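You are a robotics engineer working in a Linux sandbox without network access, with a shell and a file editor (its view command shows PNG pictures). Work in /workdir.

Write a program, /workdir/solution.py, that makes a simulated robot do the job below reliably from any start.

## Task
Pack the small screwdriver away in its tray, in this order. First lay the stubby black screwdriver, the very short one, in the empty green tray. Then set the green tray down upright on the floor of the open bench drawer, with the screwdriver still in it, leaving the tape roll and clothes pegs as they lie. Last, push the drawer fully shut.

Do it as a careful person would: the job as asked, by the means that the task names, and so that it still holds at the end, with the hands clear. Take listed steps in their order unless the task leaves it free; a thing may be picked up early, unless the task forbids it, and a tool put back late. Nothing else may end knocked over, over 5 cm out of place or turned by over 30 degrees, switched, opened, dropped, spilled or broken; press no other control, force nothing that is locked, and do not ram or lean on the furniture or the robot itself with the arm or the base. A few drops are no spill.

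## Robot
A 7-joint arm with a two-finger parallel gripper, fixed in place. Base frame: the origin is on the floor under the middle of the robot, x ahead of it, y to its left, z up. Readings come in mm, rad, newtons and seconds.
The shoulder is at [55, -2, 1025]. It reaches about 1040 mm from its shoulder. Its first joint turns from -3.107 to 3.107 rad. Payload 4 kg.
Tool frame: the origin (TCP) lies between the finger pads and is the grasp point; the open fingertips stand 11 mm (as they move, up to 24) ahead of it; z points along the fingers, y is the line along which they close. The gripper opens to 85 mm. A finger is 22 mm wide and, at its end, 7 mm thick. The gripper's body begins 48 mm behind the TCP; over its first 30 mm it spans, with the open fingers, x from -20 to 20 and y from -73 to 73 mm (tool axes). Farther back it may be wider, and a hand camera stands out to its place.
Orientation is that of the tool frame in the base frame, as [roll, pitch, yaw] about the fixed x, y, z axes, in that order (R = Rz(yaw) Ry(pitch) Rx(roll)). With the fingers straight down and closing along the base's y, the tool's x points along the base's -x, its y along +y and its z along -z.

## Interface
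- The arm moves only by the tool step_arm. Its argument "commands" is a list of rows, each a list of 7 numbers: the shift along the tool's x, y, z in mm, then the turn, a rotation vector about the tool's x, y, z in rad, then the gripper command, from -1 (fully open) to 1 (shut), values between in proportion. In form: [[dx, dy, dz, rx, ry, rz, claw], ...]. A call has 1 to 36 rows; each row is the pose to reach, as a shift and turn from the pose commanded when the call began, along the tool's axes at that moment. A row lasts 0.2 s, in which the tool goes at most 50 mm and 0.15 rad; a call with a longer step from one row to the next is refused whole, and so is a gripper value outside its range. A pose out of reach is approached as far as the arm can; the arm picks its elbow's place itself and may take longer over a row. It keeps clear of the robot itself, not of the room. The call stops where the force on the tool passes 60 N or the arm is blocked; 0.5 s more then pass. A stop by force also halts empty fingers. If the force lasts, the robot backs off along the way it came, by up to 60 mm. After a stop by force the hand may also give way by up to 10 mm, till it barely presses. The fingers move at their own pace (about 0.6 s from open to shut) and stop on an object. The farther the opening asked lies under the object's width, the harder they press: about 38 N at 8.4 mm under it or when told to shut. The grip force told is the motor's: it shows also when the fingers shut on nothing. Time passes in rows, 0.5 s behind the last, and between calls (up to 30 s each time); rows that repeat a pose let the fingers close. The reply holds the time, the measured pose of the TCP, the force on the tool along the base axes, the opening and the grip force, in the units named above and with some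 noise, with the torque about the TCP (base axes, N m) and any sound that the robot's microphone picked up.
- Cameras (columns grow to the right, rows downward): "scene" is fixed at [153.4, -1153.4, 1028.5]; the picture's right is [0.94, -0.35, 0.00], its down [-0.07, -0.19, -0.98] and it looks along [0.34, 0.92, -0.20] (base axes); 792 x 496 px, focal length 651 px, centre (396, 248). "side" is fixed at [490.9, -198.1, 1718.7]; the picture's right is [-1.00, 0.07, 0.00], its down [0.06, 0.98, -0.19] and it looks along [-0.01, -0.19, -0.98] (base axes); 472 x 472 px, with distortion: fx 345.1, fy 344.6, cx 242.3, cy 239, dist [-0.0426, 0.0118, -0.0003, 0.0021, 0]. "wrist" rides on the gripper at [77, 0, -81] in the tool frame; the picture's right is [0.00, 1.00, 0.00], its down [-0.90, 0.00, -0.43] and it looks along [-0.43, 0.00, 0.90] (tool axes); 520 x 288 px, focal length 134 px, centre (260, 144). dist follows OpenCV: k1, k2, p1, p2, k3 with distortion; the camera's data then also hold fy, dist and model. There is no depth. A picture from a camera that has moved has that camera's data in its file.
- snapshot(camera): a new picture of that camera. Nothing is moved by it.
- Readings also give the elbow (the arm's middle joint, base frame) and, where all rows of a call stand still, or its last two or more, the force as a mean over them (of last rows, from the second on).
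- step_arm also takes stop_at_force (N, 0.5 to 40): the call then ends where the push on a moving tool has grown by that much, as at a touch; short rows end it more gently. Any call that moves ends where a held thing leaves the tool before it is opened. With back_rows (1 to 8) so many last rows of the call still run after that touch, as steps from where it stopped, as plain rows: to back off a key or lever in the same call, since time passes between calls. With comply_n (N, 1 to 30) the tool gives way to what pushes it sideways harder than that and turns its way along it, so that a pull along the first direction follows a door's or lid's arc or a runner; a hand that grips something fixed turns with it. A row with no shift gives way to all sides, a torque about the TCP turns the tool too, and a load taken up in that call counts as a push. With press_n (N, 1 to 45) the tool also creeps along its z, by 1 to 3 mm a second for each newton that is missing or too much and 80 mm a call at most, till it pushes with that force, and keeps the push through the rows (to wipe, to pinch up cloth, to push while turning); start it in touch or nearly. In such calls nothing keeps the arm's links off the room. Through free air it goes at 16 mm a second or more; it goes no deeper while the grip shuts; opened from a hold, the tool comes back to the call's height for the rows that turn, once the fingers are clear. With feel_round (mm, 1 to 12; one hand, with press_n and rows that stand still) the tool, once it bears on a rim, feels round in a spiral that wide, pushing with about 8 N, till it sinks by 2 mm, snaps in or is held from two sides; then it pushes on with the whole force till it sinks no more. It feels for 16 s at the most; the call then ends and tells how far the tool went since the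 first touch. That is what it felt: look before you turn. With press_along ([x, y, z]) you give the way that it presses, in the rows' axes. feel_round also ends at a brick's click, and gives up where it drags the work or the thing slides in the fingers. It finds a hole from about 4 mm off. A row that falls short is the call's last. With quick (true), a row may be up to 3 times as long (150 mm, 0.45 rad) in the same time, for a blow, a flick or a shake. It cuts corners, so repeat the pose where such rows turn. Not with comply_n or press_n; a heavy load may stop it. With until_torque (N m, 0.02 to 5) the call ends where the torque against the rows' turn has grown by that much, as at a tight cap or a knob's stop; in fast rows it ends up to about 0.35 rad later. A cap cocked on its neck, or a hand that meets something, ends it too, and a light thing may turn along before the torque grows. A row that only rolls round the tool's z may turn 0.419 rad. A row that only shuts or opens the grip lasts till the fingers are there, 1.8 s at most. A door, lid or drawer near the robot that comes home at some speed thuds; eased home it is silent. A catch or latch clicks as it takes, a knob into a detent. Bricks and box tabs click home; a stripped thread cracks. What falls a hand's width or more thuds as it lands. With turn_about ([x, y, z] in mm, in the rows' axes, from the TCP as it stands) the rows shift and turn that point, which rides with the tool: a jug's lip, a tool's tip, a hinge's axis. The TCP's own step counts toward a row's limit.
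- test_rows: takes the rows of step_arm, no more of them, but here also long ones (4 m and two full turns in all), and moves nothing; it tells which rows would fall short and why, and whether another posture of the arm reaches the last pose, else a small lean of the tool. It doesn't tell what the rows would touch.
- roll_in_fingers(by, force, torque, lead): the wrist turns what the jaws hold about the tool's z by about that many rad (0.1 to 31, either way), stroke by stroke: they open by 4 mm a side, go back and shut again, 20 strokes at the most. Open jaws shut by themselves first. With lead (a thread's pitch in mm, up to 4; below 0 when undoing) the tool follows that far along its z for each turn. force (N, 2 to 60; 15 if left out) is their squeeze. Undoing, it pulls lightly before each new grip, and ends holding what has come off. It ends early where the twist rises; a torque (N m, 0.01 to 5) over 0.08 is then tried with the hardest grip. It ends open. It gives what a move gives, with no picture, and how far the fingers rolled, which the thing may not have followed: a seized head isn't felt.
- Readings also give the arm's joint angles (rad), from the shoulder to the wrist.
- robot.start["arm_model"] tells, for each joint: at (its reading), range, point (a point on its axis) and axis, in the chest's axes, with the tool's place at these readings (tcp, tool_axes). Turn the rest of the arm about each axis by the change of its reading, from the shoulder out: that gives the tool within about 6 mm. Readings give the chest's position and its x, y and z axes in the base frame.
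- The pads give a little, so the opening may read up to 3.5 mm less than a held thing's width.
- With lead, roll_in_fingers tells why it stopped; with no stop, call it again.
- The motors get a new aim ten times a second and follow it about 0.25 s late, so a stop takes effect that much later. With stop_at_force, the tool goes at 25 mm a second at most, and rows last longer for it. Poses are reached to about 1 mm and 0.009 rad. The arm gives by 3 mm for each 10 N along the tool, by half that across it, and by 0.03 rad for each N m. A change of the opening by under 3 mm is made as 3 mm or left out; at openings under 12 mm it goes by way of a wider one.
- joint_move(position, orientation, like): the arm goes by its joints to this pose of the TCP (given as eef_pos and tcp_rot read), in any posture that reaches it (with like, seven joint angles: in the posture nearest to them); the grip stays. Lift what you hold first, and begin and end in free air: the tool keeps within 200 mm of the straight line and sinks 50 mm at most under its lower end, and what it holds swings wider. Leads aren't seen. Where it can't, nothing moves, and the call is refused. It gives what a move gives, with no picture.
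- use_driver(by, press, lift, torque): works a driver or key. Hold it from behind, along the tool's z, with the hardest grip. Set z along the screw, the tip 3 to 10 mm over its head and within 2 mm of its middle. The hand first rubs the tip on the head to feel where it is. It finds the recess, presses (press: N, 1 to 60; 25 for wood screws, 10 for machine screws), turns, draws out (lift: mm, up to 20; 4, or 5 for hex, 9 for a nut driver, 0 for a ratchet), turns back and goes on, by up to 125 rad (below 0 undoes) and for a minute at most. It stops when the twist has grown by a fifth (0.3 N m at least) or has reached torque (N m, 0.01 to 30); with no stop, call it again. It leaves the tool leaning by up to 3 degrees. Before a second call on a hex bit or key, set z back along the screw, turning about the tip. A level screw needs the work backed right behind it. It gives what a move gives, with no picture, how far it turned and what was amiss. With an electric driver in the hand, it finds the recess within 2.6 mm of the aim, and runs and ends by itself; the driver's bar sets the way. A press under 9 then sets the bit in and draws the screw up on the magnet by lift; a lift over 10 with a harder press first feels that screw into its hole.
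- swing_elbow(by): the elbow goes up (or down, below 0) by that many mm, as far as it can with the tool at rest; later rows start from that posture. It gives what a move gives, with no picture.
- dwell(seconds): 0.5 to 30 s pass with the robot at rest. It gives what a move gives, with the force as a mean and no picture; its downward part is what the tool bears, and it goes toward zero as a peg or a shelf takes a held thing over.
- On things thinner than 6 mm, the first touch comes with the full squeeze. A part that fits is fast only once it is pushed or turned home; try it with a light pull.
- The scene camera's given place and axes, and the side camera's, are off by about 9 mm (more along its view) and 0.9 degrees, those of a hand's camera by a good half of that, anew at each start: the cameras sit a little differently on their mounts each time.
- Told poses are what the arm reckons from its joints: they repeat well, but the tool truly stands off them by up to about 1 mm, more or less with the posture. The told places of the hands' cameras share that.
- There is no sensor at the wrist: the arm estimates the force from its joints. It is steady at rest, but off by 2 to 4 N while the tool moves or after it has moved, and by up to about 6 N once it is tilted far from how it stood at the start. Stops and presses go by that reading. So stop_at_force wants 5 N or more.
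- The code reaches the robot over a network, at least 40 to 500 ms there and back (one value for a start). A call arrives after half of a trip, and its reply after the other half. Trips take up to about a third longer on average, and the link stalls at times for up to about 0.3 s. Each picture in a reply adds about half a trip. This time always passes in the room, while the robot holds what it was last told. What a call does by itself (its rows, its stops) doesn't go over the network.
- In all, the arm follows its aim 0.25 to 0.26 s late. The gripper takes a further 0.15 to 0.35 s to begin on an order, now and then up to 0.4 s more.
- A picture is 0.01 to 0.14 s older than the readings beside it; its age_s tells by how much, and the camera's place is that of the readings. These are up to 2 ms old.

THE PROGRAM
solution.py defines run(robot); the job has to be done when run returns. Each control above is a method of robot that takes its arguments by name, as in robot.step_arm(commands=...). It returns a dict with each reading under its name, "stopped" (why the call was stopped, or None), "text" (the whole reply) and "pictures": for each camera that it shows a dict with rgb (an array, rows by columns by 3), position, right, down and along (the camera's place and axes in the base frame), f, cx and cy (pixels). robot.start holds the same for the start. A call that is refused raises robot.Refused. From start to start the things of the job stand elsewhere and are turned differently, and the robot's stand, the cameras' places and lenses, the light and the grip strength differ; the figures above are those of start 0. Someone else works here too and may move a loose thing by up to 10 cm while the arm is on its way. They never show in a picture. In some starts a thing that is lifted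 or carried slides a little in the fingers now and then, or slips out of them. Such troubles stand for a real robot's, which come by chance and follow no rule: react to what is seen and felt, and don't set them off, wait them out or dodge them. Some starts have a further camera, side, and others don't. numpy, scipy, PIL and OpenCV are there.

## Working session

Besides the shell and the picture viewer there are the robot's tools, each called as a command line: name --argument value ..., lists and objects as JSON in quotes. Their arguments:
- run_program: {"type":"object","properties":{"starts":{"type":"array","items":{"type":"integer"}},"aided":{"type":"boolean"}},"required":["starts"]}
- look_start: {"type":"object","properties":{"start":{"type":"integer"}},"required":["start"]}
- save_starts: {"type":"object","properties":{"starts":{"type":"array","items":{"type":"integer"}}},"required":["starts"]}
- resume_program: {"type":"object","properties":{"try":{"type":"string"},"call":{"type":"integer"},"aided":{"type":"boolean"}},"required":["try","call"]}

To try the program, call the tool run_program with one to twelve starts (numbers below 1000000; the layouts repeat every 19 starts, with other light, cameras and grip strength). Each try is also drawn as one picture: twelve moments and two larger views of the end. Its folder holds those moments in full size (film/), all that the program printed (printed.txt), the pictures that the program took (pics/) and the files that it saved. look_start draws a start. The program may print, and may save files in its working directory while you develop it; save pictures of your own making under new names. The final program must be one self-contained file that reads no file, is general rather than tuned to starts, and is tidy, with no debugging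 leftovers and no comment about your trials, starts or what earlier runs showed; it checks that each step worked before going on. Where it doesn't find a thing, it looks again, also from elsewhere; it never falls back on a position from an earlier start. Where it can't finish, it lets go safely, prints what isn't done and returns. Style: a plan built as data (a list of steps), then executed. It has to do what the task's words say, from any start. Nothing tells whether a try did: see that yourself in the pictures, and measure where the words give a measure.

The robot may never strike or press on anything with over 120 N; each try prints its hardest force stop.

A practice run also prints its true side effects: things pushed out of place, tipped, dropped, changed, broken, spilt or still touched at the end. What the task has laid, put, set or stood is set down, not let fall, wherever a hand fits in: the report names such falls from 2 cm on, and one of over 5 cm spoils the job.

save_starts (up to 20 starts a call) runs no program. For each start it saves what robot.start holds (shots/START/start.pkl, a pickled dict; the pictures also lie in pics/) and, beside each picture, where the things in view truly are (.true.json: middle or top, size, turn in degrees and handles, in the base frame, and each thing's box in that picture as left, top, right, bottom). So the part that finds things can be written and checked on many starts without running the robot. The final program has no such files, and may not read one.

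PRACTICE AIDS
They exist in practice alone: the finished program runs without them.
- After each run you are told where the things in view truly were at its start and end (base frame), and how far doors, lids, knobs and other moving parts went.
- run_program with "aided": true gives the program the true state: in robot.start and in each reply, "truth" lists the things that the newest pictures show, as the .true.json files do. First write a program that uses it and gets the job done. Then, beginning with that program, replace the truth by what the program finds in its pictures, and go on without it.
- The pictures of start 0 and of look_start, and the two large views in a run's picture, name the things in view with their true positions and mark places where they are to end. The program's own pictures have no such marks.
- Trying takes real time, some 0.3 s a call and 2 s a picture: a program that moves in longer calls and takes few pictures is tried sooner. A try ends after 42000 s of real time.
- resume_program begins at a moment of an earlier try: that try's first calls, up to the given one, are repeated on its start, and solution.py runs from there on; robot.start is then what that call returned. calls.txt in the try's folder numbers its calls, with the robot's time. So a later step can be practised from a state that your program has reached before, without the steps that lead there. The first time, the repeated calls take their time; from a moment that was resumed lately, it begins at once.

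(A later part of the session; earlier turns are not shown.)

run_program --starts '[2014,2015,2016,2017,2018,2019,2020,2021,2022,2023]'

```text
start 2014: the program ran to its end; ended at 145 s after 51 calls; force stops 0; side effects: none; picture: runs/027_start2014/film.png
truly, at the start (base frame, mm): stubby screwdriver middle [653.0, -150.0, 765.0], turned -90.0 degrees; the green parts tray top [694.0, -521.0, 753.0], turned 117.0 degrees; green parts tray middle [694.0, -521.0, 762.0], turned 117.0 degrees; the right bench drawer top [490.0, -371.0, 600.0], turned -90.0 degrees; right bench drawer middle [485.0, -371.0, 623.0], slid to 250.0 (shut 0.0, open 330.0); jaw of the blue spare peg middle [420.0, -352.0, 615.0], turned to -0.0 degrees (shut 0.0, open 22.0); clothes peg middle [420.0, -347.0, 601.0], turned -90.0 degrees; jaw of the red spare peg middle [470.0, -362.0, 615.0], turned to -0.0 degrees (shut 0.0, open 22.0); clothes peg middle [470.0, -358.0, 601.0], turned -80.0 degrees
truly, at the end (base frame, mm): stubby screwdriver middle [689.0, -521.0, 619.0], turned 149.0 degrees; green parts tray middle [689.0, -522.0, 612.0], turned 60.0 degrees; right bench drawer middle [735.0, -371.0, 623.0], slid to -0.0 (shut 0.0, open 330.0); jaw of the blue spare peg middle [670.0, -352.0, 615.0], turned to -0.0 degrees (shut 0.0, open 22.0); jaw of the red spare peg middle [720.0, -362.0, 615.0], turned to -0.0 degrees (shut 0.0, open 22.0); jaw of the yellow spare peg middle [771.0, -372.0, 615.0], turned to -0.0 degrees (shut 0.0, open 22.0); masking tape middle [720.0, -200.0, 612.0], turned -90.0 degrees
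truly, parts that move: right bench drawer slides from 0 (shut) to 330 (open) mm: 250 at the start, -0 to 250 on the way, -0 at the end; jaw of the blue spare peg turns from 0 (shut) to 22 (open) degrees: -0 at the start, -0 to -0 on the way, -0 at the end; jaw of the red spare peg turns from 0 (shut) to 22 (open) degrees: -0 at the start, -0 to -0 on the way, -0 at the end; jaw of the yellow spare peg turns from 0 (shut) to 22 (open) degrees: -0 at the start, -0 to -0 on the way, -0 at the end
Done: the screwdriver is in the tray, the tray is in the drawer and the drawer is shut.

start 2015: the program ran to its end; ended at 163 s after 68 calls; force stops 0; side effects: none; picture: runs/027_start2015/film.png
truly, at the start (base frame, mm): stubby screwdriver middle [150.0, 653.0, 765.0], turned 0.0 degrees; the green parts tray top [367.0, 681.0, 753.0], turned -157.0 degrees; green parts tray middle [367.0, 681.0, 762.0], turned -157.0 degrees; the right bench drawer top [371.0, 490.0, 600.0], turned 0.0 degrees; right bench drawer middle [371.0, 485.0, 623.0], slid to 250.0 (shut 0.0, open 330.0)
truly, at the end (base frame, mm): stubby screwdriver middle [525.0, 685.0, 619.0], turned 120.0 degrees; green parts tray middle [522.0, 685.0, 612.0], turned -150.0 degrees; right bench drawer middle [371.0, 735.0, 623.0], slid to -0.0 (shut 0.0, open 330.0); jaw of the blue spare peg middle [352.0, 670.0, 615.0], turned to -0.0 degrees (shut 0.0, open 22.0); clothes peg middle [347.0, 670.0, 601.0], turned 0.0 degrees; jaw of the red spare peg middle [362.0, 720.0, 615.0], turned to -0.0 degrees (shut 0.0, open 22.0); jaw of the yellow spare peg middle [372.0, 771.0, 615.0], turned to -0.0 degrees (shut 0.0, open 22.0); clothes peg middle [368.0, 769.0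, 601.0], turned 20.0 degrees; masking tape middle [200.0, 720.0, 612.0], turned 0.0 degrees
truly, parts that move: right bench drawer slides from 0 (shut) to 330 (open) mm: 250 at the start, -0 to 250 on the way, -0 at the end; jaw of the blue spare peg turns from 0 (shut) to 22 (open) degrees: -0 at the start, -0 to -0 on the way, -0 at the end; jaw of the red spare peg turns from 0 (shut) to 22 (open) degrees: -0 at the start, -0 to -0 on the way, -0 at the end; jaw of the yellow spare peg turns from 0 (shut) to 22 (open) degrees: -0 at the start, -0 to -0 on the way, -0 at the end; left bench drawer slides from 0 (shut) to 330 (open) mm: 0 at the start, 0 to 0 on the way, 0 at the end; left front armrest thread slides from 0 (shut) to 0 (open) mm: -0 at the start, -0 to -0 on the way, -0 at the end
Could not lay the screwdriver in the tray: a move ended early (stopped in row 14: the held thing left the tool).
Done: the screwdriver is in the tray, the tray is in the drawer and the drawer is shut.

start 2016: the program ran to its end; ended at 137 s after 54 calls; force stops 0; side effects: none; picture: runs/027_start2016/film.png
truly, at the start (base frame, mm): stubby screwdriver middle [638.0, 426.0, 765.0], turned -45.0 degrees; the green parts tray top [771.0, 329.0, 753.0], turned 165.0 degrees; green parts tray middle [771.0, 329.0, 762.0], turned 165.0 degrees; the right bench drawer top [680.0, 155.0, 600.0], turned -45.0 degrees; right bench drawer middle [676.0, 151.0, 623.0], slid to 250.0 (shut 0.0, open 330.0); jaw of the blue spare peg middle [617.0, 119.0, 615.0], turned to -0.0 degrees (shut 0.0, open 22.0); masking tape middle [544.0, 262.0, 612.0], turned -45.0 degrees
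truly, at the end (base frame, mm): stubby screwdriver middle [921.0, 197.0, 619.0], turned -166.0 degrees; green parts tray middle [920.0, 198.0, 612.0], turned 105.0 degrees; right bench drawer middle [852.0, 328.0, 623.0], slid to -0.0 (shut 0.0, open 330.0); jaw of the blue spare peg middle [793.0, 296.0, 615.0], turned to -0.0 degrees (shut 0.0, open 22.0); jaw of the red spare peg middle [836.0, 324.0, 615.0], turned to -0.0 degrees (shut 0.0, open 22.0); jaw of the yellow spare peg middle [878.0, 353.0, 615.0], turned to -0.0 degrees (shut 0.0, open 22.0); clothes peg middle [874.0, 355.0, 601.0], turned -25.0 degrees; masking tape middle [721.0, 439.0, 612.0], turned -45.0 degrees
truly, parts that move: right bench drawer slides from 0 (shut) to 330 (open) mm: 250 at the start, -0 to 250 on the way, -0 at the end; jaw of the blue spare peg turns from 0 (shut) to 22 (open) degrees: -0 at the start, -0 to -0 on the way, -0 at the end; jaw of the red spare peg turns from 0 (shut) to 22 (open) degrees: -0 at the start, -0 to -0 on the way, -0 at the end; jaw of the yellow spare peg turns from 0 (shut) to 22 (open) degrees: -0 at the start, -0 to -0 on the way, -0 at the end
Done: the screwdriver is in the tray, the tray is in the drawer and the drawer is shut.

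start 2017: the program ran to its end; ended at 131 s after 54 calls; force stops 0; side effects: none; picture: runs/027_start2017/film.png
truly, at the start (base frame, mm): stubby screwdriver middle [673.0, 391.0, 765.0], turned -45.0 degrees; the green parts tray top [846.0, 242.0, 753.0], turned 128.0 degrees; green parts tray middle [846.0, 242.0, 762.0], turned 128.0 degrees; the right bench drawer top [715.0, 120.0, 600.0], turned -45.0 degrees; right bench drawer middle [711.0, 116.0, 623.0], slid to 250.0 (shut 0.0, open 330.0); masking tape middle [580.0, 227.0, 612.0], turned -45.0 degrees
truly, at the end (base frame, mm): stubby screwdriver middle [957.0, 164.0, 619.0], turned 106.0 degrees; green parts tray middle [954.0, 165.0, 612.0], turned 15.0 degrees; right bench drawer middle [888.0, 293.0, 623.0], slid to -0.0 (shut 0.0, open 330.0); jaw of the blue spare peg middle [829.0, 261.0, 615.0], turned to -0.0 degrees (shut 0.0, open 22.0); jaw of the red spare peg middle [871.0, 289.0, 615.0], turned to -0.0 degrees (shut 0.0, open 22.0); jaw of the yellow spare peg middle [914.0, 318.0, 615.0], turned to -0.0 degrees (shut 0.0, open 22.0); clothes peg middle [910.0, 320.0, 601.0], turned -25.0 degrees; masking tape middle [756.0, 403.0, 612.0], turned -45.0 degrees
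truly, parts that move: right bench drawer slides from 0 (shut) to 330 (open) mm: 250 at the start, -0 to 250 on the way, -0 at the end; jaw of the blue spare peg turns from 0 (shut) to 22 (open) degrees: -0 at the start, -0 to -0 on the way, -0 at the end; jaw of the red spare peg turns from 0 (shut) to 22 (open) degrees: -0 at the start, -0 to -0 on the way, -0 at the end; jaw of the yellow spare peg turns from 0 (shut) to 22 (open) degrees: -0 at the start, -0 to -0 on the way, -0 at the end; left front armrest thread slides from 0 (shut) to 0 (open) mm: -0 at the start, -0 to -0 on the way, -0 at the end
Done: the screwdriver is in the tray, the tray is in the drawer and the drawer is shut.

start 2018: the program ran to its end; ended at 141 s after 51 calls; force stops 0; side effects: none; picture: runs/027_start2018/film.png
truly, at the start (base frame, mm): stubby screwdriver middle [603.0, 391.0, 765.0], turned -45.0 degrees; the green parts tray top [696.0, 328.0, 753.0], turned 26.0 degrees; green parts tray middle [696.0, 328.0, 762.0], turned 26.0 degrees; the right bench drawer top [644.0, 120.0, 600.0], turned -45.0 degrees; right bench drawer middle [640.0, 116.0, 623.0], slid to 250.0 (shut 0.0, open 330.0); masking tape middle [509.0, 226.0, 612.0], turned -45.0 degrees; jaw of the blue spare peg middle [581.0, 84.0, 615.0], turned to -0.0 degrees (shut 0.0, open 22.0); clothes peg middle [578.0, 87.0, 601.0], turned -45.0 degrees; jaw of the red spare peg middle [624.0, 112.0, 615.0], turned to -0.0 degrees (shut 0.0, open 22.0); clothes peg middle [620.0, 115.0, 601.0], turned -35.0 degrees; jaw of the yellow spare peg middle [666.0, 141.0, 615.0], turned to -0.0 degrees (shut 0.0, open 22.0); clothes peg middle [662.0, 143.0, 601.0], turned -25.0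 degrees
truly, at the end (base frame, mm): stubby screwdriver middle [913.0, 133.0, 619.0], turned -44.0 degrees; green parts tray middle [912.0, 133.0, 612.0], turned 45.0 degrees; right bench drawer middle [817.0, 293.0, 623.0], slid to -0.0 (shut 0.0, open 330.0); jaw of the blue spare peg middle [758.0, 261.0, 615.0], turned to -0.0 degrees (shut 0.0, open 22.0); clothes peg middle [755.0, 264.0, 601.0], turned -45.0 degrees; jaw of the red spare peg middle [801.0, 289.0, 615.0], turned to -0.0 degrees (shut 0.0, open 22.0); clothes peg middle [797.0, 292.0, 601.0], turned -35.0 degrees; jaw of the yellow spare peg middle [843.0, 318.0, 615.0], turned to -0.0 degrees (shut 0.0, open 22.0); clothes peg middle [839.0, 320.0, 601.0], turned -25.0 degrees; masking tape middle [686.0, 403.0, 612.0], turned -45.0 degrees
truly, parts that move: right bench drawer slides from 0 (shut) to 330 (open) mm: 250 at the start, -0 to 250 on the way, -0 at the end; jaw of the blue spare peg turns from 0 (shut) to 22 (open) degrees: -0 at the start, -0 to -0 on the way, -0 at the end; jaw of the red spare peg turns from 0 (shut) to 22 (open) degrees: -0 at the start, -0 to -0 on the way, -0 at the end; jaw of the yellow spare peg turns from 0 (shut) to 22 (open) degrees: -0 at the start, -0 to -0 on the way, -0 at the end
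Done: the screwdriver is in the tray, the tray is in the drawer and the drawer is shut.

start 2019: the program ran to its end; ended at 130 s after 50 calls; force stops 0; side effects: none; picture: runs/027_start2019/film.png
truly, at the start (base frame, mm): stubby screwdriver middle [603.0, 391.0, 765.0], turned -45.0 degrees; the green parts tray top [874.0, 105.0, 753.0], turned 133.0 degrees; green parts tray middle [874.0, 105.0, 762.0], turned 133.0 degrees; the right bench drawer top [644.0, 120.0, 600.0], turned -45.0 degrees; right bench drawer middle [640.0, 116.0, 623.0], slid to 250.0 (shut 0.0, open 330.0); jaw of the blue spare peg middle [581.0, 84.0, 615.0], turned to -0.0 degrees (shut 0.0, open 22.0); clothes peg middle [578.0, 87.0, 601.0], turned -45.0 degrees; jaw of the red spare peg middle [624.0, 112.0, 615.0], turned to -0.0 degrees (shut 0.0, open 22.0)
truly, at the end (base frame, mm): stubby screwdriver middle [894.0, 164.0, 619.0], turned -151.0 degrees; green parts tray middle [890.0, 164.0, 612.0], turned 119.0 degrees; right bench drawer middle [817.0, 293.0, 623.0], slid to -0.0 (shut 0.0, open 330.0); jaw of the blue spare peg middle [758.0, 261.0, 615.0], turned to -0.0 degrees (shut 0.0, open 22.0); clothes peg middle [755.0, 264.0, 601.0], turned -45.0 degrees; jaw of the red spare peg middle [801.0, 289.0, 615.0], turned to -0.0 degrees (shut 0.0, open 22.0); clothes peg middle [797.0, 292.0, 601.0], turned -35.0 degrees; jaw of the yellow spare peg middle [843.0, 318.0, 615.0], turned to -0.0 degrees (shut 0.0, open 22.0); clothes peg middle [839.0, 320.0, 601.0], turned -25.0 degrees; masking tape middle [686.0, 403.0, 612.0], turned -45.0 degrees
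truly, parts that move: right bench drawer slides from 0 (shut) to 330 (open) mm: 250 at the start, -0 to 250 on the way, -0 at the end; jaw of the blue spare peg turns from 0 (shut) to 22 (open) degrees: -0 at the start, -0 to -0 on the way, -0 at the end; jaw of the red spare peg turns from 0 (shut) to 22 (open) degrees: -0 at the start, -0 to -0 on the way, -0 at the end; jaw of the yellow spare peg turns from 0 (shut) to 22 (open) degrees: -0 at the start, -0 to -0 on the way, -0 at the end
Done: the screwdriver is in the tray, the tray is in the drawer and the drawer is shut.

start 2020: the program ran to its end; ended at 180 s after 66 calls; force stops 0; side effects: none; picture: runs/027_start2020/film.png
truly, at the start (base frame, mm): stubby screwdriver middle [703.0, 550.0, 765.0], turned -90.0 degrees; the green parts tray top [825.0, 122.0, 753.0], turned -77.0 degrees; green parts tray middle [825.0, 122.0, 762.0], turned -77.0 degrees; the right bench drawer top [540.0, 329.0, 600.0], turned -90.0 degrees; right bench drawer middle [535.0, 329.0, 623.0], slid to 250.0 (shut 0.0, open 330.0); jaw of the red spare peg middle [520.0, 338.0, 615.0], turned to -0.0 degrees (shut 0.0, open 22.0); jaw of the yellow spare peg middle [571.0, 328.0, 615.0], turned to -0.0 degrees (shut 0.0, open 22.0); jaw of the blue spare peg middle [470.0, 348.0, 615.0], turned to -0.0 degrees (shut 0.0, open 22.0); clothes peg middle [520.0, 342.0, 601.0], turned -80.0 degrees; clothes peg middle [569.0, 332.0, 601.0], turned -70.0 degrees; masking tape middle [520.0, 500.0, 612.0], turned -90.0 degrees
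truly, at the end (base frame, mm): stubby screwdriver middle [763.0, 218.0, 619.0], turned -178.0 degrees; green parts tray middle [761.0, 217.0, 612.0], turned -90.0 degrees; right bench drawer middle [785.0, 329.0, 623.0], slid to -0.0 (shut 0.0, open 330.0); jaw of the blue spare peg middle [720.0, 348.0, 615.0], turned to -0.0 degrees (shut 0.0, open 22.0); jaw of the red spare peg middle [770.0, 338.0, 615.0], turned to -0.0 degrees (shut 0.0, open 22.0); clothes peg middle [770.0, 342.0, 601.0], turned -80.0 degrees; jaw of the yellow spare peg middle [821.0, 328.0, 615.0], turned to -0.0 degrees (shut 0.0, open 22.0); clothes peg middle [819.0, 332.0, 601.0], turned -70.0 degrees; masking tape middle [770.0, 500.0, 612.0], turned -90.0 degrees
truly, parts that move: right bench drawer slides from 0 (shut) to 330 (open) mm: 250 at the start, -0 to 250 on the way, -0 at the end; jaw of the red spare peg turns from 0 (shut) to 22 (open) degrees: -0 at the start, -0 to -0 on the way, -0 at the end; jaw of the yellow spare peg turns from 0 (shut) to 22 (open) degrees: -0 at the start, -0 to -0 on the way, -0 at the end; jaw of the blue spare peg turns from 0 (shut) to 22 (open) degrees: -0 at the start, -0 to -0 on the way, -0 at the end; left bench drawer slides from 0 (shut) to 330 (open) mm: 0 at the start, 0 to 0 on the way, 0 at the end; tilt tension knob turns from 0 (shut) to 1080 (open) degrees: 360 at the start, 360 to 360 on the way, 360 at the end; tilt housing turns from 0 (shut) to 14 (open) degrees: -0 at the start, -0 to -0 on the way, -0 at the end; height lever turns from 0 (shut) to 25 (open) degrees: -0 at the start, -0 to -0 on the way, -0 at the end
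Could not pick up the screwdriver: a move ended early (stopped in row 6: the held thing left the tool).
Done: the screwdriver is in the tray, the tray is in the drawer and the drawer is shut.

start 2021: the program ran to its end; ended at 129 s after 51 calls; force stops 0; side effects: none; picture: runs/027_start2021/film.png
truly, at the start (base frame, mm): stubby screwdriver middle [150.0, 653.0, 765.0], turned 0.0 degrees; the green parts tray top [335.0, 748.0, 753.0], turned -137.0 degrees; green parts tray middle [335.0, 748.0, 762.0], turned -137.0 degrees; the right bench drawer top [371.0, 490.0, 600.0], turned 0.0 degrees; right bench drawer middle [371.0, 485.0, 623.0], slid to 250.0 (shut 0.0, open 330.0)
truly, at the end (base frame, mm): stubby screwdriver middle [528.0, 689.0, 619.0], turned -60.0 degrees; green parts tray middle [527.0, 688.0, 612.0], turned -150.0 degrees; right bench drawer middle [371.0, 735.0, 623.0], slid to -0.0 (shut 0.0, open 330.0); jaw of the blue spare peg middle [352.0, 670.0, 615.0], turned to -0.0 degrees (shut 0.0, open 22.0); clothes peg middle [347.0, 670.0, 601.0], turned 0.0 degrees; jaw of the red spare peg middle [362.0, 720.0, 615.0], turned to -0.0 degrees (shut 0.0, open 22.0); clothes peg middle [358.0, 720.0, 601.0], turned 10.0 degrees; jaw of the yellow spare peg middle [372.0, 771.0, 615.0], turned to -0.0 degrees (shut 0.0, open 22.0); clothes peg middle [368.0, 769.0, 601.0], turned 20.0 degrees; masking tape middle [200.0, 720.0, 612.0], turned 0.0 degrees
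truly, parts that move: right bench drawer slides from 0 (shut) to 330 (open) mm: 250 at the start, -0 to 250 on the way, -0 at the end; jaw of the blue spare peg turns from 0 (shut) to 22 (open) degrees: -0 at the start, -0 to -0 on the way, -0 at the end; jaw of the red spare peg turns from 0 (shut) to 22 (open) degrees: -0 at the start, -0 to -0 on the way, -0 at the end; jaw of the yellow spare peg turns from 0 (shut) to 22 (open) degrees: -0 at the start, -0 to -0 on the way, -0 at the end; left bench drawer slides from 0 (shut) to 330 (open) mm: 0 at the start, 0 to 0 on the way, 0 at the end; left front armrest thread slides from 0 (shut) to 0 (open) mm: -0 at the start, -0 to -0 on the way, -0 at the end
Done: the screwdriver is in the tray, the tray is in the drawer and the drawer is shut.

start 2022: the program ran to its end; ended at 130 s after 54 calls; force stops 0; side effects: none; picture: runs/027_start2022/film.png
truly, at the start (base frame, mm): stubby screwdriver middle [603.0, 320.0, 765.0], turned -45.0 degrees; the green parts tray top [779.0, 268.0, 753.0], turned -114.0 degrees; green parts tray middle [779.0, 268.0, 762.0], turned -114.0 degrees; the right bench drawer top [644.0, 49.0, 600.0], turned -45.0 degrees; right bench drawer middle [640.0, 45.0, 623.0], slid to 250.0 (shut 0.0, open 330.0); masking tape middle [509.0, 156.0, 612.0], turned -45.0 degrees; jaw of the blue spare peg middle [581.0, 13.0, 615.0], turned to -0.0 degrees (shut 0.0, open 22.0)
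truly, at the end (base frame, mm): stubby screwdriver middle [876.0, 103.0, 619.0], turned -44.0 degrees; green parts tray middle [874.0, 102.0, 612.0], turned -134.0 degrees; right bench drawer middle [817.0, 222.0, 623.0], slid to -0.0 (shut 0.0, open 330.0); jaw of the blue spare peg middle [758.0, 190.0, 615.0], turned to -0.0 degrees (shut 0.0, open 22.0); jaw of the red spare peg middle [801.0, 218.0, 615.0], turned to -0.0 degrees (shut 0.0, open 22.0); jaw of the yellow spare peg middle [843.0, 247.0, 615.0], turned to -0.0 degrees (shut 0.0, open 22.0); masking tape middle [686.0, 333.0, 612.0], turned -45.0 degrees
truly, parts that move: right bench drawer slides from 0 (shut) to 330 (open) mm: 250 at the start, -0 to 250 on the way, -0 at the end; jaw of the blue spare peg turns from 0 (shut) to 22 (open) degrees: -0 at the start, -0 to -0 on the way, -0 at the end; jaw of the red spare peg turns from 0 (shut) to 22 (open) degrees: -0 at the start, -0 to -0 on the way, -0 at the end; jaw of the yellow spare peg turns from 0 (shut) to 22 (open) degrees: -0 at the start, -0 to -0 on the way, -0 at the end
Done: the screwdriver is in the tray, the tray is in the drawer and the drawer is shut.

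start 2023: the program ran to its end; ended at 141 s after 49 calls; force stops 0; side effects: none; picture: runs/027_start2023/film.png
truly, at the start (base frame, mm): stubby screwdriver middle [150.0, 653.0, 765.0], turned 0.0 degrees; the green parts tray top [166.0, 820.0, 753.0], turned 129.0 degrees; green parts tray middle [166.0, 820.0, 762.0], turned 129.0 degrees; the right bench drawer top [371.0, 490.0, 600.0], turned 0.0 degrees; right bench drawer middle [371.0, 485.0, 623.0], slid to 250.0 (shut 0.0, open 330.0)
truly, at the end (base frame, mm): stubby screwdriver middle [530.0, 689.0, 619.0], turned -60.0 degrees; green parts tray middle [527.0, 690.0, 612.0], turned 30.0 degrees; right bench drawer middle [371.0, 735.0, 623.0], slid to -0.0 (shut 0.0, open 330.0); jaw of the blue spare peg middle [352.0, 670.0, 615.0], turned to -0.0 degrees (shut 0.0, open 22.0); jaw of the red spare peg middle [362.0, 720.0, 615.0], turned to -0.0 degrees (shut 0.0, open 22.0); jaw of the yellow spare peg middle [372.0, 771.0, 615.0], turned to -0.0 degrees (shut 0.0, open 22.0); masking tape middle [200.0, 720.0, 612.0], turned 0.0 degrees
truly, parts that move: right bench drawer slides from 0 (shut) to 330 (open) mm: 250 at the start, -0 to 250 on the way, -0 at the end; jaw of the blue spare peg turns from 0 (shut) to 22 (open) degrees: -0 at the start, -0 to -0 on the way, -0 at the end; jaw of the red spare peg turns from 0 (shut) to 22 (open) degrees: -0 at the start, -0 to -0 on the way, -0 at the end; jaw of the yellow spare peg turns from 0 (shut) to 22 (open) degrees: -0 at the start, -0 to -0 on the way, -0 at the end; left bench drawer slides from 0 (shut) to 330 (open) mm: 0 at the start, 0 to 0 on the way, 0 at the end; left front armrest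 thread slides from 0 (shut) to 0 (open) mm: -0 at the start, -0 to -0 on the way, -0 at the end; driver bit turns from 0 (shut) to 360 (open) degrees: 0 at the start, 0 to 0 on the way, 0 at the end
Done: the screwdriver is in the tray, the tray is in the drawer and the drawer is shut.
```

View /workdir/runs/027_start2015/film.png

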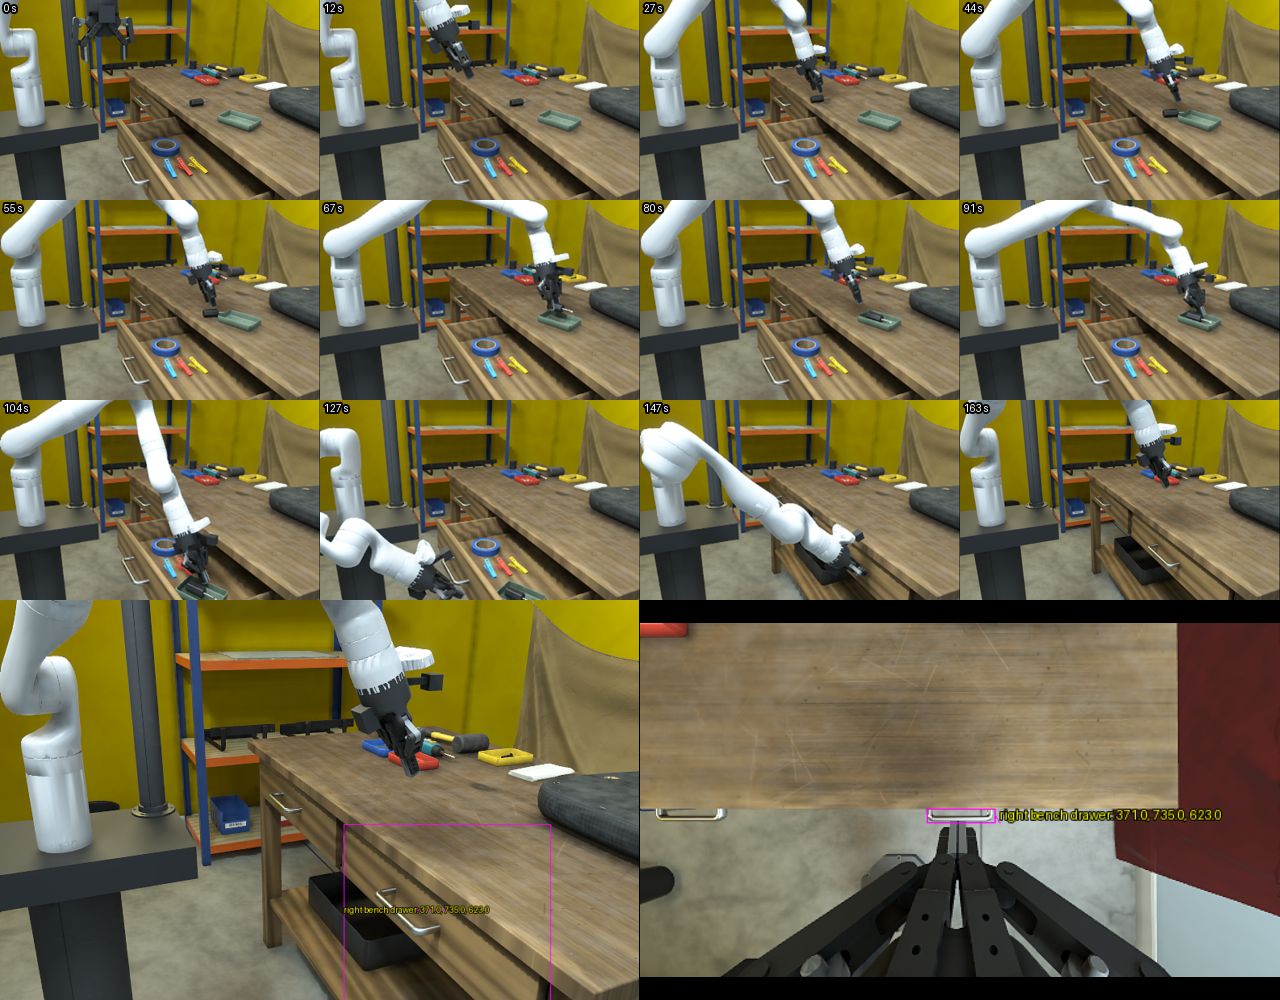

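run_program --starts '[2024,2025,2026,2027,2028,2029,2030,2031,2032]'

```text
start 2024: the program ran to its end; ended at 122 s after 49 calls; force stops 0; side effects: none; picture: runs/028_start2024/film.png
truly, at the start (base frame, mm): stubby screwdriver middle [638.0, 356.0, 765.0], turned -45.0 degrees; the green parts tray top [704.0, 231.0, 753.0], turned 63.0 degrees; green parts tray middle [704.0, 231.0, 762.0], turned 63.0 degrees; the right bench drawer top [680.0, 84.0, 600.0], turned -45.0 degrees; right bench drawer middle [676.0, 80.0, 623.0], slid to 250.0 (shut 0.0, open 330.0)
truly, at the end (base frame, mm): stubby screwdriver middle [900.0, 153.0, 619.0], turned -45.0 degrees; green parts tray middle [898.0, 149.0, 612.0], turned 45.0 degrees; right bench drawer middle [853.0, 257.0, 623.0], slid to -0.0 (shut 0.0, open 330.0); jaw of the blue spare peg middle [793.0, 225.0, 615.0], turned to -0.0 degrees (shut 0.0, open 22.0); clothes peg middle [790.0, 228.0, 601.0], turned -45.0 degrees; jaw of the red spare peg middle [836.0, 254.0, 615.0], turned to -0.0 degrees (shut 0.0, open 22.0); jaw of the yellow spare peg middle [878.0, 282.0, 615.0], turned to -0.0 degrees (shut 0.0, open 22.0); masking tape middle [721.0, 368.0, 612.0], turned -45.0 degrees; left front armrest thread middle [937.0, 442.0, 790.0], slid to -0.0 (shut 0.0, open 0.0)
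truly, parts that move: right bench drawer slides from 0 (shut) to 330 (open) mm: 250 at the start, -0 to 250 on the way, -0 at the end; jaw of the blue spare peg turns from 0 (shut) to 22 (open) degrees: -0 at the start, -0 to -0 on the way, -0 at the end; jaw of the red spare peg turns from 0 (shut) to 22 (open) degrees: -0 at the start, -0 to -0 on the way, -0 at the end; jaw of the yellow spare peg turns from 0 (shut) to 22 (open) degrees: -0 at the start, -0 to -0 on the way, -0 at the end; left front armrest thread slides from 0 (shut) to 0 (open) mm: -0 at the start, -0 to -0 on the way, -0 at the end; left bench drawer slides from 0 (shut) to 330 (open) mm: 0 at the start, 0 to 0 on the way, 0 at the end
Done: the screwdriver is in the tray, the tray is in the drawer and the drawer is shut.

start 2025: the program ran to its end; ended at 131 s after 51 calls; force stops 0; side effects: none; picture: runs/028_start2025/film.png
truly, at the start (base frame, mm): stubby screwdriver middle [886.0, -108.0, 765.0], turned -135.0 degrees; the green parts tray top [771.0, -386.0, 753.0], turned -19.0 degrees; green parts tray middle [771.0, -386.0, 762.0], turned -19.0 degrees; the right bench drawer top [614.0, -149.0, 600.0], turned -135.0 degrees; right bench drawer middle [610.0, -145.0, 623.0], slid to 250.0 (shut 0.0, open 330.0); jaw of the red spare peg middle [607.0, -129.0, 615.0], turned to -0.0 degrees (shut 0.0, open 22.0); jaw of the yellow spare peg middle [636.0, -171.0, 615.0], turned to -0.0 degrees (shut 0.0, open 22.0)
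truly, at the end (base frame, mm): stubby screwdriver middle [650.0, -354.0, 619.0], turned -44.0 degrees; green parts tray middle [650.0, -356.0, 612.0], turned 45.0 degrees; right bench drawer middle [787.0, -322.0, 623.0], slid to -0.0 (shut 0.0, open 330.0); jaw of the blue spare peg middle [755.0, -263.0, 615.0], turned to -0.0 degrees (shut 0.0, open 22.0); clothes peg middle [758.0, -260.0, 601.0], turned -135.0 degrees; jaw of the red spare peg middle [784.0, -306.0, 615.0], turned to -0.0 degrees (shut 0.0, open 22.0); clothes peg middle [786.0, -302.0, 601.0], turned -125.0 degrees; jaw of the yellow spare peg middle [812.0, -348.0, 615.0], turned to -0.0 degrees (shut 0.0, open 22.0); masking tape middle [898.0, -191.0, 612.0], turned -135.0 degrees; clothes peg middle [814.0, -344.0, 601.0], turned -115.0 degrees; left front armrest thread middle [972.0, -406.0, 790.0], slid to -0.0 (shut 0.0, open 0.0)
truly, parts that move: right bench drawer slides from 0 (shut) to 330 (open) mm: 250 at the start, -0 to 250 on the way, -0 at the end; jaw of the red spare peg turns from 0 (shut) to 22 (open) degrees: -0 at the start, -0 to -0 on the way, -0 at the end; jaw of the yellow spare peg turns from 0 (shut) to 22 (open) degrees: -0 at the start, -0 to -0 on the way, -0 at the end; jaw of the blue spare peg turns from 0 (shut) to 22 (open) degrees: -0 at the start, -0 to -0 on the way, -0 at the end; left front armrest thread slides from 0 (shut) to 0 (open) mm: -0 at the start, -0 to -0 on the way, -0 at the end; tilt tension knob turns from 0 (shut) to 1080 (open) degrees: 360 at the start, 360 to 360 on the way, 360 at the end
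Done: the screwdriver is in the tray, the tray is in the drawer and the drawer is shut.

start 2026: the program ran to its end; ended at 127 s after 57 calls; force stops 0; side effects: none; picture: runs/028_start2026/film.png
truly, at the start (base frame, mm): stubby screwdriver middle [532.0, 391.0, 765.0], turned -45.0 degrees; the green parts tray top [626.0, 288.0, 753.0], turned 46.0 degrees; green parts tray middle [626.0, 288.0, 762.0], turned 46.0 degrees; the right bench drawer top [574.0, 120.0, 600.0], turned -45.0 degrees; right bench drawer middle [570.0, 116.0, 623.0], slid to 250.0 (shut 0.0, open 330.0); masking tape middle [438.0, 226.0, 612.0], turned -45.0 degrees; jaw of the blue spare peg middle [510.0, 84.0, 615.0], turned to -0.0 degrees (shut 0.0, open 22.0); jaw of the red spare peg middle [553.0, 112.0, 615.0], turned to -0.0 degrees (shut 0.0, open 22.0); clothes peg middle [507.0, 87.0, 601.0], turned -45.0 degrees
truly, at the end (base frame, mm): stubby screwdriver middle [803.0, 179.0, 619.0], turned -37.0 degrees; green parts tray middle [802.0, 174.0, 612.0], turned 45.0 degrees; right bench drawer middle [746.0, 293.0, 623.0], slid to -0.0 (shut 0.0, open 330.0); jaw of the blue spare peg middle [687.0, 261.0, 615.0], turned to -0.0 degrees (shut 0.0, open 22.0); jaw of the red spare peg middle [730.0, 289.0, 615.0], turned to -0.0 degrees (shut 0.0, open 22.0); jaw of the yellow spare peg middle [772.0, 318.0, 615.0], turned to -0.0 degrees (shut 0.0, open 22.0); clothes peg middle [768.0, 320.0, 601.0], turned -25.0 degrees; masking tape middle [615.0, 403.0, 612.0], turned -45.0 degrees
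truly, parts that move: right bench drawer slides from 0 (shut) to 330 (open) mm: 250 at the start, -0 to 250 on the way, -0 at the end; jaw of the blue spare peg turns from 0 (shut) to 22 (open) degrees: -0 at the start, -0 to -0 on the way, -0 at the end; jaw of the red spare peg turns from 0 (shut) to 22 (open) degrees: -0 at the start, -0 to -0 on the way, -0 at the end; jaw of the yellow spare peg turns from 0 (shut) to 22 (open) degrees: -0 at the start, -0 to -0 on the way, -0 at the end
Done: the screwdriver is in the tray, the tray is in the drawer and the drawer is shut.

start 2027: the program ran to its end; ended at 305 s after 148 calls; force stops 1, the hardest at 60 N; side effects: none; picture: runs/028_start2027/film.png
truly, at the start (base frame, mm): stubby screwdriver middle [150.0, 653.0, 765.0], turned 0.0 degrees; the green parts tray top [282.0, 623.0, 753.0], turned 47.0 degrees; green parts tray middle [282.0, 623.0, 762.0], turned 47.0 degrees; the right bench drawer top [371.0, 490.0, 600.0], turned 0.0 degrees; right bench drawer middle [371.0, 485.0, 623.0], slid to 250.0 (shut 0.0, open 330.0); jaw of the blue spare peg middle [352.0, 420.0, 615.0], turned to -0.0 degrees (shut 0.0, open 22.0); clothes peg middle [347.0, 420.0, 601.0], turned 0.0 degrees; jaw of the red spare peg middle [362.0, 470.0, 615.0], turned to -0.0 degrees (shut 0.0, open 22.0); clothes peg middle [358.0, 470.0, 601.0], turned 10.0 degrees; jaw of the yellow spare peg middle [372.0, 521.0, 615.0], turned to -0.0 degrees (shut 0.0, open 22.0)
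truly, at the end (base frame, mm): stubby screwdriver middle [233.0, 685.0, 765.0], turned -157.0 degrees; the green parts tray top [439.0, 533.0, 608.0], turned 82.0 degrees; green parts tray middle [441.0, 532.0, 618.0], turned 82.0 degrees; the right bench drawer top [371.0, 490.0, 600.0], turned 0.0 degrees; right bench drawer middle [371.0, 485.0, 623.0], slid to 250.0 (shut 0.0, open 330.0); jaw of the blue spare peg middle [351.0, 416.0, 615.0], turned to -0.0 degrees (shut 0.0, open 22.0); jaw of the red spare peg middle [362.0, 431.0, 615.0], turned to -0.0 degrees (shut 0.0, open 22.0); clothes peg middle [347.0, 416.0, 601.0], turned -5.0 degrees; jaw of the yellow spare peg middle [371.0, 522.0, 615.0], turned to -0.0 degrees (shut 0.0, open 22.0); clothes peg middle [366.0, 520.0, 601.0], turned 20.0 degrees; masking tape middle [200.0, 470.0, 612.0], turned 0.0 degrees
truly, parts that move: right bench drawer slides from 0 (shut) to 330 (open) mm: 250 at the start, 250 to 250 on the way, 250 at the end; jaw of the blue spare peg turns from 0 (shut) to 22 (open) degrees: -0 at the start, -0 to -0 on the way, -0 at the end; jaw of the red spare peg turns from 0 (shut) to 22 (open) degrees: -0 at the start, -0 to -0 on the way, -0 at the end; jaw of the yellow spare peg turns from 0 (shut) to 22 (open) degrees: -0 at the start, -0 to -0 on the way, -0 at the end; left bench drawer slides from 0 (shut) to 330 (open) mm: 0 at the start, 0 to 0 on the way, 0 at the end
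Could not lay the screwdriver in the tray: a move ended early (stopped in row 5: the force on the tool passed its limit at 60 N (the readings are from after the stop)).
Could not lay the screwdriver in the tray: the hand met something on its way down.
Could not pick up the screwdriver: a move ended early (stopped in row 6: the held thing left the tool).
Could not lay the screwdriver in the tray: the green tray is never where it was seen.
Could not pick up the screwdriver: the hand cannot get at the screwdriver.
Could not pick up the screwdriver: the hand cannot get at the screwdriver.
Could not pick up the screwdriver: the hand cannot get at the screwdriver.
Could not pick up the screwdriver: the arm fell short of its aim.
Not done: pick up the screwdriver; lay the screwdriver in the tray; pick up the tray; set the tray down in the drawer; push the drawer shut.

start 2028: the program ran to its end; ended at 129 s after 51 calls; force stops 0; side effects: none; picture: runs/028_start2028/film.png
truly, at the start (base frame, mm): stubby screwdriver middle [567.0, 426.0, 765.0], turned -45.0 degrees; the green parts tray top [707.0, 257.0, 753.0], turned -20.0 degrees; green parts tray middle [707.0, 257.0, 762.0], turned -20.0 degrees; the right bench drawer top [609.0, 155.0, 600.0], turned -45.0 degrees; right bench drawer middle [605.0, 151.0, 623.0], slid to 250.0 (shut 0.0, open 330.0)
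truly, at the end (base frame, mm): stubby screwdriver middle [860.0, 186.0, 619.0], turned -46.0 degrees; green parts tray middle [858.0, 185.0, 612.0], turned 45.0 degrees; right bench drawer middle [782.0, 328.0, 623.0], slid to -0.0 (shut 0.0, open 330.0); jaw of the blue spare peg middle [723.0, 296.0, 615.0], turned to -0.0 degrees (shut 0.0, open 22.0); clothes peg middle [719.0, 299.0, 601.0], turned -45.0 degrees; jaw of the red spare peg middle [765.0, 324.0, 615.0], turned to -0.0 degrees (shut 0.0, open 22.0); clothes peg middle [762.0, 327.0, 601.0], turned -35.0 degrees; jaw of the yellow spare peg middle [808.0, 353.0, 615.0], turned to -0.0 degrees (shut 0.0, open 22.0); clothes peg middle [804.0, 355.0, 601.0], turned -25.0 degrees; masking tape middle [651.0, 438.0, 612.0], turned -45.0 degrees
truly, parts that move: right bench drawer slides from 0 (shut) to 330 (open) mm: 250 at the start, -0 to 250 on the way, -0 at the end; jaw of the blue spare peg turns from 0 (shut) to 22 (open) degrees: -0 at the start, -0 to -0 on the way, -0 at the end; jaw of the red spare peg turns from 0 (shut) to 22 (open) degrees: -0 at the start, -0 to -0 on the way, -0 at the end; jaw of the yellow spare peg turns from 0 (shut) to 22 (open) degrees: -0 at the start, -0 to -0 on the way, -0 at the end; left bench drawer slides from 0 (shut) to 330 (open) mm: 0 at the start, 0 to 0 on the way, 0 at the end
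Done: the screwdriver is in the tray, the tray is in the drawer and the drawer is shut.

start 2029: the program ran to its end; ended at 144 s after 55 calls; force stops 0; side effects: none; picture: runs/028_start2029/film.png
truly, at the start (base frame, mm): stubby screwdriver middle [603.0, 391.0, 765.0], turned -45.0 degrees; the green parts tray top [677.0, 287.0, 753.0], turned 32.0 degrees; green parts tray middle [677.0, 287.0, 762.0], turned 32.0 degrees; the right bench drawer top [644.0, 120.0, 600.0], turned -45.0 degrees; right bench drawer middle [640.0, 116.0, 623.0], slid to 250.0 (shut 0.0, open 330.0); masking tape middle [509.0, 226.0, 612.0], turned -45.0 degrees
truly, at the end (base frame, mm): stubby screwdriver middle [915.0, 132.0, 619.0], turned -45.0 degrees; green parts tray middle [914.0, 131.0, 612.0], turned 45.0 degrees; right bench drawer middle [817.0, 293.0, 623.0], slid to -0.0 (shut 0.0, open 330.0); jaw of the blue spare peg middle [758.0, 261.0, 615.0], turned to -0.0 degrees (shut 0.0, open 22.0); clothes peg middle [755.0, 264.0, 601.0], turned -45.0 degrees; jaw of the red spare peg middle [801.0, 289.0, 615.0], turned to -0.0 degrees (shut 0.0, open 22.0); clothes peg middle [797.0, 292.0, 601.0], turned -35.0 degrees; jaw of the yellow spare peg middle [843.0, 318.0, 615.0], turned to -0.0 degrees (shut 0.0, open 22.0); clothes peg middle [839.0, 320.0, 601.0], turned -25.0 degrees; masking tape middle [686.0, 403.0, 612.0], turned -45.0 degrees
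truly, parts that move: right bench drawer slides from 0 (shut) to 330 (open) mm: 250 at the start, -0 to 250 on the way, -0 at the end; jaw of the blue spare peg turns from 0 (shut) to 22 (open) degrees: -0 at the start, -0 to -0 on the way, -0 at the end; jaw of the red spare peg turns from 0 (shut) to 22 (open) degrees: -0 at the start, -0 to -0 on the way, -0 at the end; jaw of the yellow spare peg turns from 0 (shut) to 22 (open) degrees: -0 at the start, -0 to -0 on the way, -0 at the end; left bench drawer slides from 0 (shut) to 330 (open) mm: 0 at the start, 0 to 0 on the way, 0 at the end
Done: the screwdriver is in the tray, the tray is in the drawer and the drawer is shut.

start 2030: the program ran to its end; ended at 129 s after 54 calls; force stops 0; side effects: none; picture: runs/028_start2030/film.png
truly, at the start (base frame, mm): stubby screwdriver middle [702.0, -100.0, 765.0], turned -90.0 degrees; the green parts tray top [774.0, -231.0, 753.0], turned -128.0 degrees; green parts tray middle [774.0, -231.0, 762.0], turned -128.0 degrees; the right bench drawer top [540.0, -321.0, 600.0], turned -90.0 degrees; right bench drawer middle [534.0, -321.0, 623.0], slid to 250.0 (shut 0.0, open 330.0); masking tape middle [520.0, -150.0, 612.0], turned -90.0 degrees; jaw of the blue spare peg middle [470.0, -302.0, 615.0], turned to -0.0 degrees (shut 0.0, open 22.0); jaw of the red spare peg middle [520.0, -312.0, 615.0], turned to -0.0 degrees (shut 0.0, open 22.0); clothes peg middle [470.0, -298.0, 601.0], turned -90.0 degrees; jaw of the yellow spare peg middle [571.0, -322.0, 615.0], turned to -0.0 degrees (shut 0.0, open 22.0); clothes peg middle [520.0, -308.0, 601.0], turned -80.0 degrees; clothes peg middle [569.0, -318.0, 601.0],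 turned -70.0 degrees
truly, at the end (base frame, mm): stubby screwdriver middle [740.0, -501.0, 619.0], turned -90.0 degrees; green parts tray middle [740.0, -499.0, 612.0], turned 180.0 degrees; right bench drawer middle [784.0, -321.0, 623.0], slid to -0.0 (shut 0.0, open 330.0); jaw of the blue spare peg middle [720.0, -302.0, 615.0], turned to -0.0 degrees (shut 0.0, open 22.0); jaw of the red spare peg middle [770.0, -312.0, 615.0], turned to -0.0 degrees (shut 0.0, open 22.0); clothes peg middle [770.0, -308.0, 601.0], turned -80.0 degrees; jaw of the yellow spare peg middle [821.0, -322.0, 615.0], turned to -0.0 degrees (shut 0.0, open 22.0); clothes peg middle [819.0, -318.0, 601.0], turned -70.0 degrees; masking tape middle [770.0, -150.0, 612.0], turned -90.0 degrees
truly, parts that move: right bench drawer slides from 0 (shut) to 330 (open) mm: 250 at the start, -0 to 250 on the way, -0 at the end; jaw of the blue spare peg turns from 0 (shut) to 22 (open) degrees: -0 at the start, -0 to -0 on the way, -0 at the end; jaw of the red spare peg turns from 0 (shut) to 22 (open) degrees: -0 at the start, -0 to -0 on the way, -0 at the end; jaw of the yellow spare peg turns from 0 (shut) to 22 (open) degrees: -0 at the start, -0 to -0 on the way, -0 at the end; left front armrest thread slides from 0 (shut) to 0 (open) mm: -0 at the start, -0 to -0 on the way, -0 at the end
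Done: the screwdriver is in the tray, the tray is in the drawer and the drawer is shut.

start 2031: the program ran to its end; ended at 164 s after 78 calls; force stops 0; side effects: none; picture: runs/028_start2031/film.png
truly, at the start (base frame, mm): stubby screwdriver middle [603.0, 391.0, 765.0], turned -45.0 degrees; the green parts tray top [818.0, 299.0, 753.0], turned -16.0 degrees; green parts tray middle [818.0, 299.0, 762.0], turned -16.0 degrees; the right bench drawer top [644.0, 120.0, 600.0], turned -45.0 degrees; right bench drawer middle [640.0, 116.0, 623.0], slid to 250.0 (shut 0.0, open 330.0); masking tape middle [509.0, 226.0, 612.0], turned -45.0 degrees; jaw of the blue spare peg middle [581.0, 84.0, 615.0], turned to -0.0 degrees (shut 0.0, open 22.0); jaw of the red spare peg middle [624.0, 112.0, 615.0], turned to -0.0 degrees (shut 0.0, open 22.0)
truly, at the end (base frame, mm): stubby screwdriver middle [866.0, 182.0, 619.0], turned 138.0 degrees; green parts tray middle [864.0, 183.0, 612.0], turned 45.0 degrees; right bench drawer middle [817.0, 293.0, 623.0], slid to -0.0 (shut 0.0, open 330.0); jaw of the blue spare peg middle [758.0, 261.0, 615.0], turned to -0.0 degrees (shut 0.0, open 22.0); clothes peg middle [755.0, 264.0, 601.0], turned -45.0 degrees; jaw of the red spare peg middle [801.0, 289.0, 615.0], turned to -0.0 degrees (shut 0.0, open 22.0); jaw of the yellow spare peg middle [843.0, 318.0, 615.0], turned to -0.0 degrees (shut 0.0, open 22.0); masking tape middle [686.0, 403.0, 612.0], turned -45.0 degrees
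truly, parts that move: right bench drawer slides from 0 (shut) to 330 (open) mm: 250 at the start, -0 to 250 on the way, -0 at the end; jaw of the blue spare peg turns from 0 (shut) to 22 (open) degrees: -0 at the start, -0 to -0 on the way, -0 at the end; jaw of the red spare peg turns from 0 (shut) to 22 (open) degrees: -0 at the start, -0 to -0 on the way, -0 at the end; jaw of the yellow spare peg turns from 0 (shut) to 22 (open) degrees: -0 at the start, -0 to -0 on the way, -0 at the end
Could not lay the screwdriver in the tray: a move ended early (stopped in row 1: the held thing left the tool).
Could not set the tray down in the drawer: a move ended early (stopped in row 12: the held thing left the tool).
Done: the screwdriver is in the tray, the tray is in the drawer and the drawer is shut.

start 2032: the program ran to its end; ended at 145 s after 54 calls; force stops 0; side effects: none; picture: runs/028_start2032/film.png
truly, at the start (base frame, mm): stubby screwdriver middle [461.0, 674.0, 765.0], turned -45.0 degrees; the green parts tray top [698.0, 423.0, 753.0], turned 128.0 degrees; green parts tray middle [698.0, 423.0, 762.0], turned 128.0 degrees; the right bench drawer top [503.0, 402.0, 600.0], turned -45.0 degrees; right bench drawer middle [499.0, 398.0, 623.0], slid to 250.0 (shut 0.0, open 330.0); masking tape middle [367.0, 509.0, 612.0], turned -45.0 degrees; jaw of the blue spare peg middle [440.0, 366.0, 615.0], turned to -0.0 degrees (shut 0.0, open 22.0); clothes peg middle [436.0, 370.0, 601.0], turned -45.0 degrees
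truly, at the end (base frame, mm): stubby screwdriver middle [737.0, 480.0, 619.0], turned -135.0 degrees; green parts tray middle [737.0, 480.0, 612.0], turned 136.0 degrees; right bench drawer middle [676.0, 575.0, 623.0], slid to -0.0 (shut 0.0, open 330.0); jaw of the blue spare peg middle [616.0, 543.0, 615.0], turned to -0.0 degrees (shut 0.0, open 22.0); clothes peg middle [613.0, 546.0, 601.0], turned -45.0 degrees; jaw of the red spare peg middle [659.0, 572.0, 615.0], turned to -0.0 degrees (shut 0.0, open 22.0); clothes peg middle [655.0, 574.0, 601.0], turned -35.0 degrees; jaw of the yellow spare peg middle [702.0, 600.0, 615.0], turned to -0.0 degrees (shut 0.0, open 22.0); clothes peg middle [698.0, 602.0, 601.0], turned -25.0 degrees; masking tape middle [544.0, 686.0, 612.0], turned -45.0 degrees
truly, parts that move: right bench drawer slides from 0 (shut) to 330 (open) mm: 250 at the start, -0 to 250 on the way, -0 at the end; jaw of the blue spare peg turns from 0 (shut) to 22 (open) degrees: -0 at the start, -0 to -0 on the way, -0 at the end; jaw of the red spare peg turns from 0 (shut) to 22 (open) degrees: -0 at the start, -0 to -0 on the way, -0 at the end; jaw of the yellow spare peg turns from 0 (shut) to 22 (open) degrees: -0 at the start, -0 to -0 on the way, -0 at the end; left bench drawer slides from 0 (shut) to 330 (open) mm: 0 at the start, 0 to 0 on the way, 0 at the end; driver bit turns from 0 (shut) to 360 (open) degrees: 0 at the start, 0 to 0 on the way, 0 at the end
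Done: the screwdriver is in the tray, the tray is in the drawer and the drawer is shut.
```

```bash
cd /workdir && ls runs/028_start2027 runs/028_start2027/pics | head -24 | tr '\n' ' '; echo; cut -c1-200 runs/028_start2027/calls.txt | sed -n 1,44p
```

```text
runs/028_start2027: calls.txt film film.png pics printed.txt solution.py  runs/028_start2027/pics: 000_scene.json 000_scene.png 000_side.json 000_side.png 000_wrist.json 000_wrist.png 004_wrist.json 004_wrist.png 007_wrist.json 007_wrist.png 009_wrist.json 009_wrist.png 012_wrist.json 012_wrist.png 014_wrist.json 
1 5.1 s step_arm
2 8.0 s step_arm
3 8.3 s snapshot
4 11.1 s step_arm
5 11.4 s snapshot
6 13.6 s step_arm
7 13.8 s snapshot
8 16.8 s step_arm
9 17.1 s snapshot
10 21.7 s step_arm
11 22.0 s snapshot
12 24.4 s step_arm
13 27.0 s step_arm
14 27.3 s snapshot
15 31.3 s step_arm
16 33.8 s step_arm
17 37.2 s step_arm
18 37.4 s snapshot
19 39.4 s step_arm
20 39.7 s snapshot
21 41.7 s step_arm
22 41.9 s snapshot
23 44.0 s step_arm
24 44.3 s snapshot
25 47.2 s step_arm
26 47.5 s snapshot
27 51.6 s step_arm
28 51.9 s snapshot
29 58.2 s step_arm
30 60.8 s step_arm
31 61.0 s snapshot
32 63.6 s step_arm
33 71.4 s step_arm
34 76.9 s step_arm
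35 81.2 s step_arm
36 83.0 s step_arm
37 90.0 s step_arm
38 93.4 s step_arm
39 95.8 s step_arm
40 97.8 s step_arm
41 98.7 s step_arm
42 101.7 s step_arm
43 101.9 s snapshot
44 105.4 s step_arm
```

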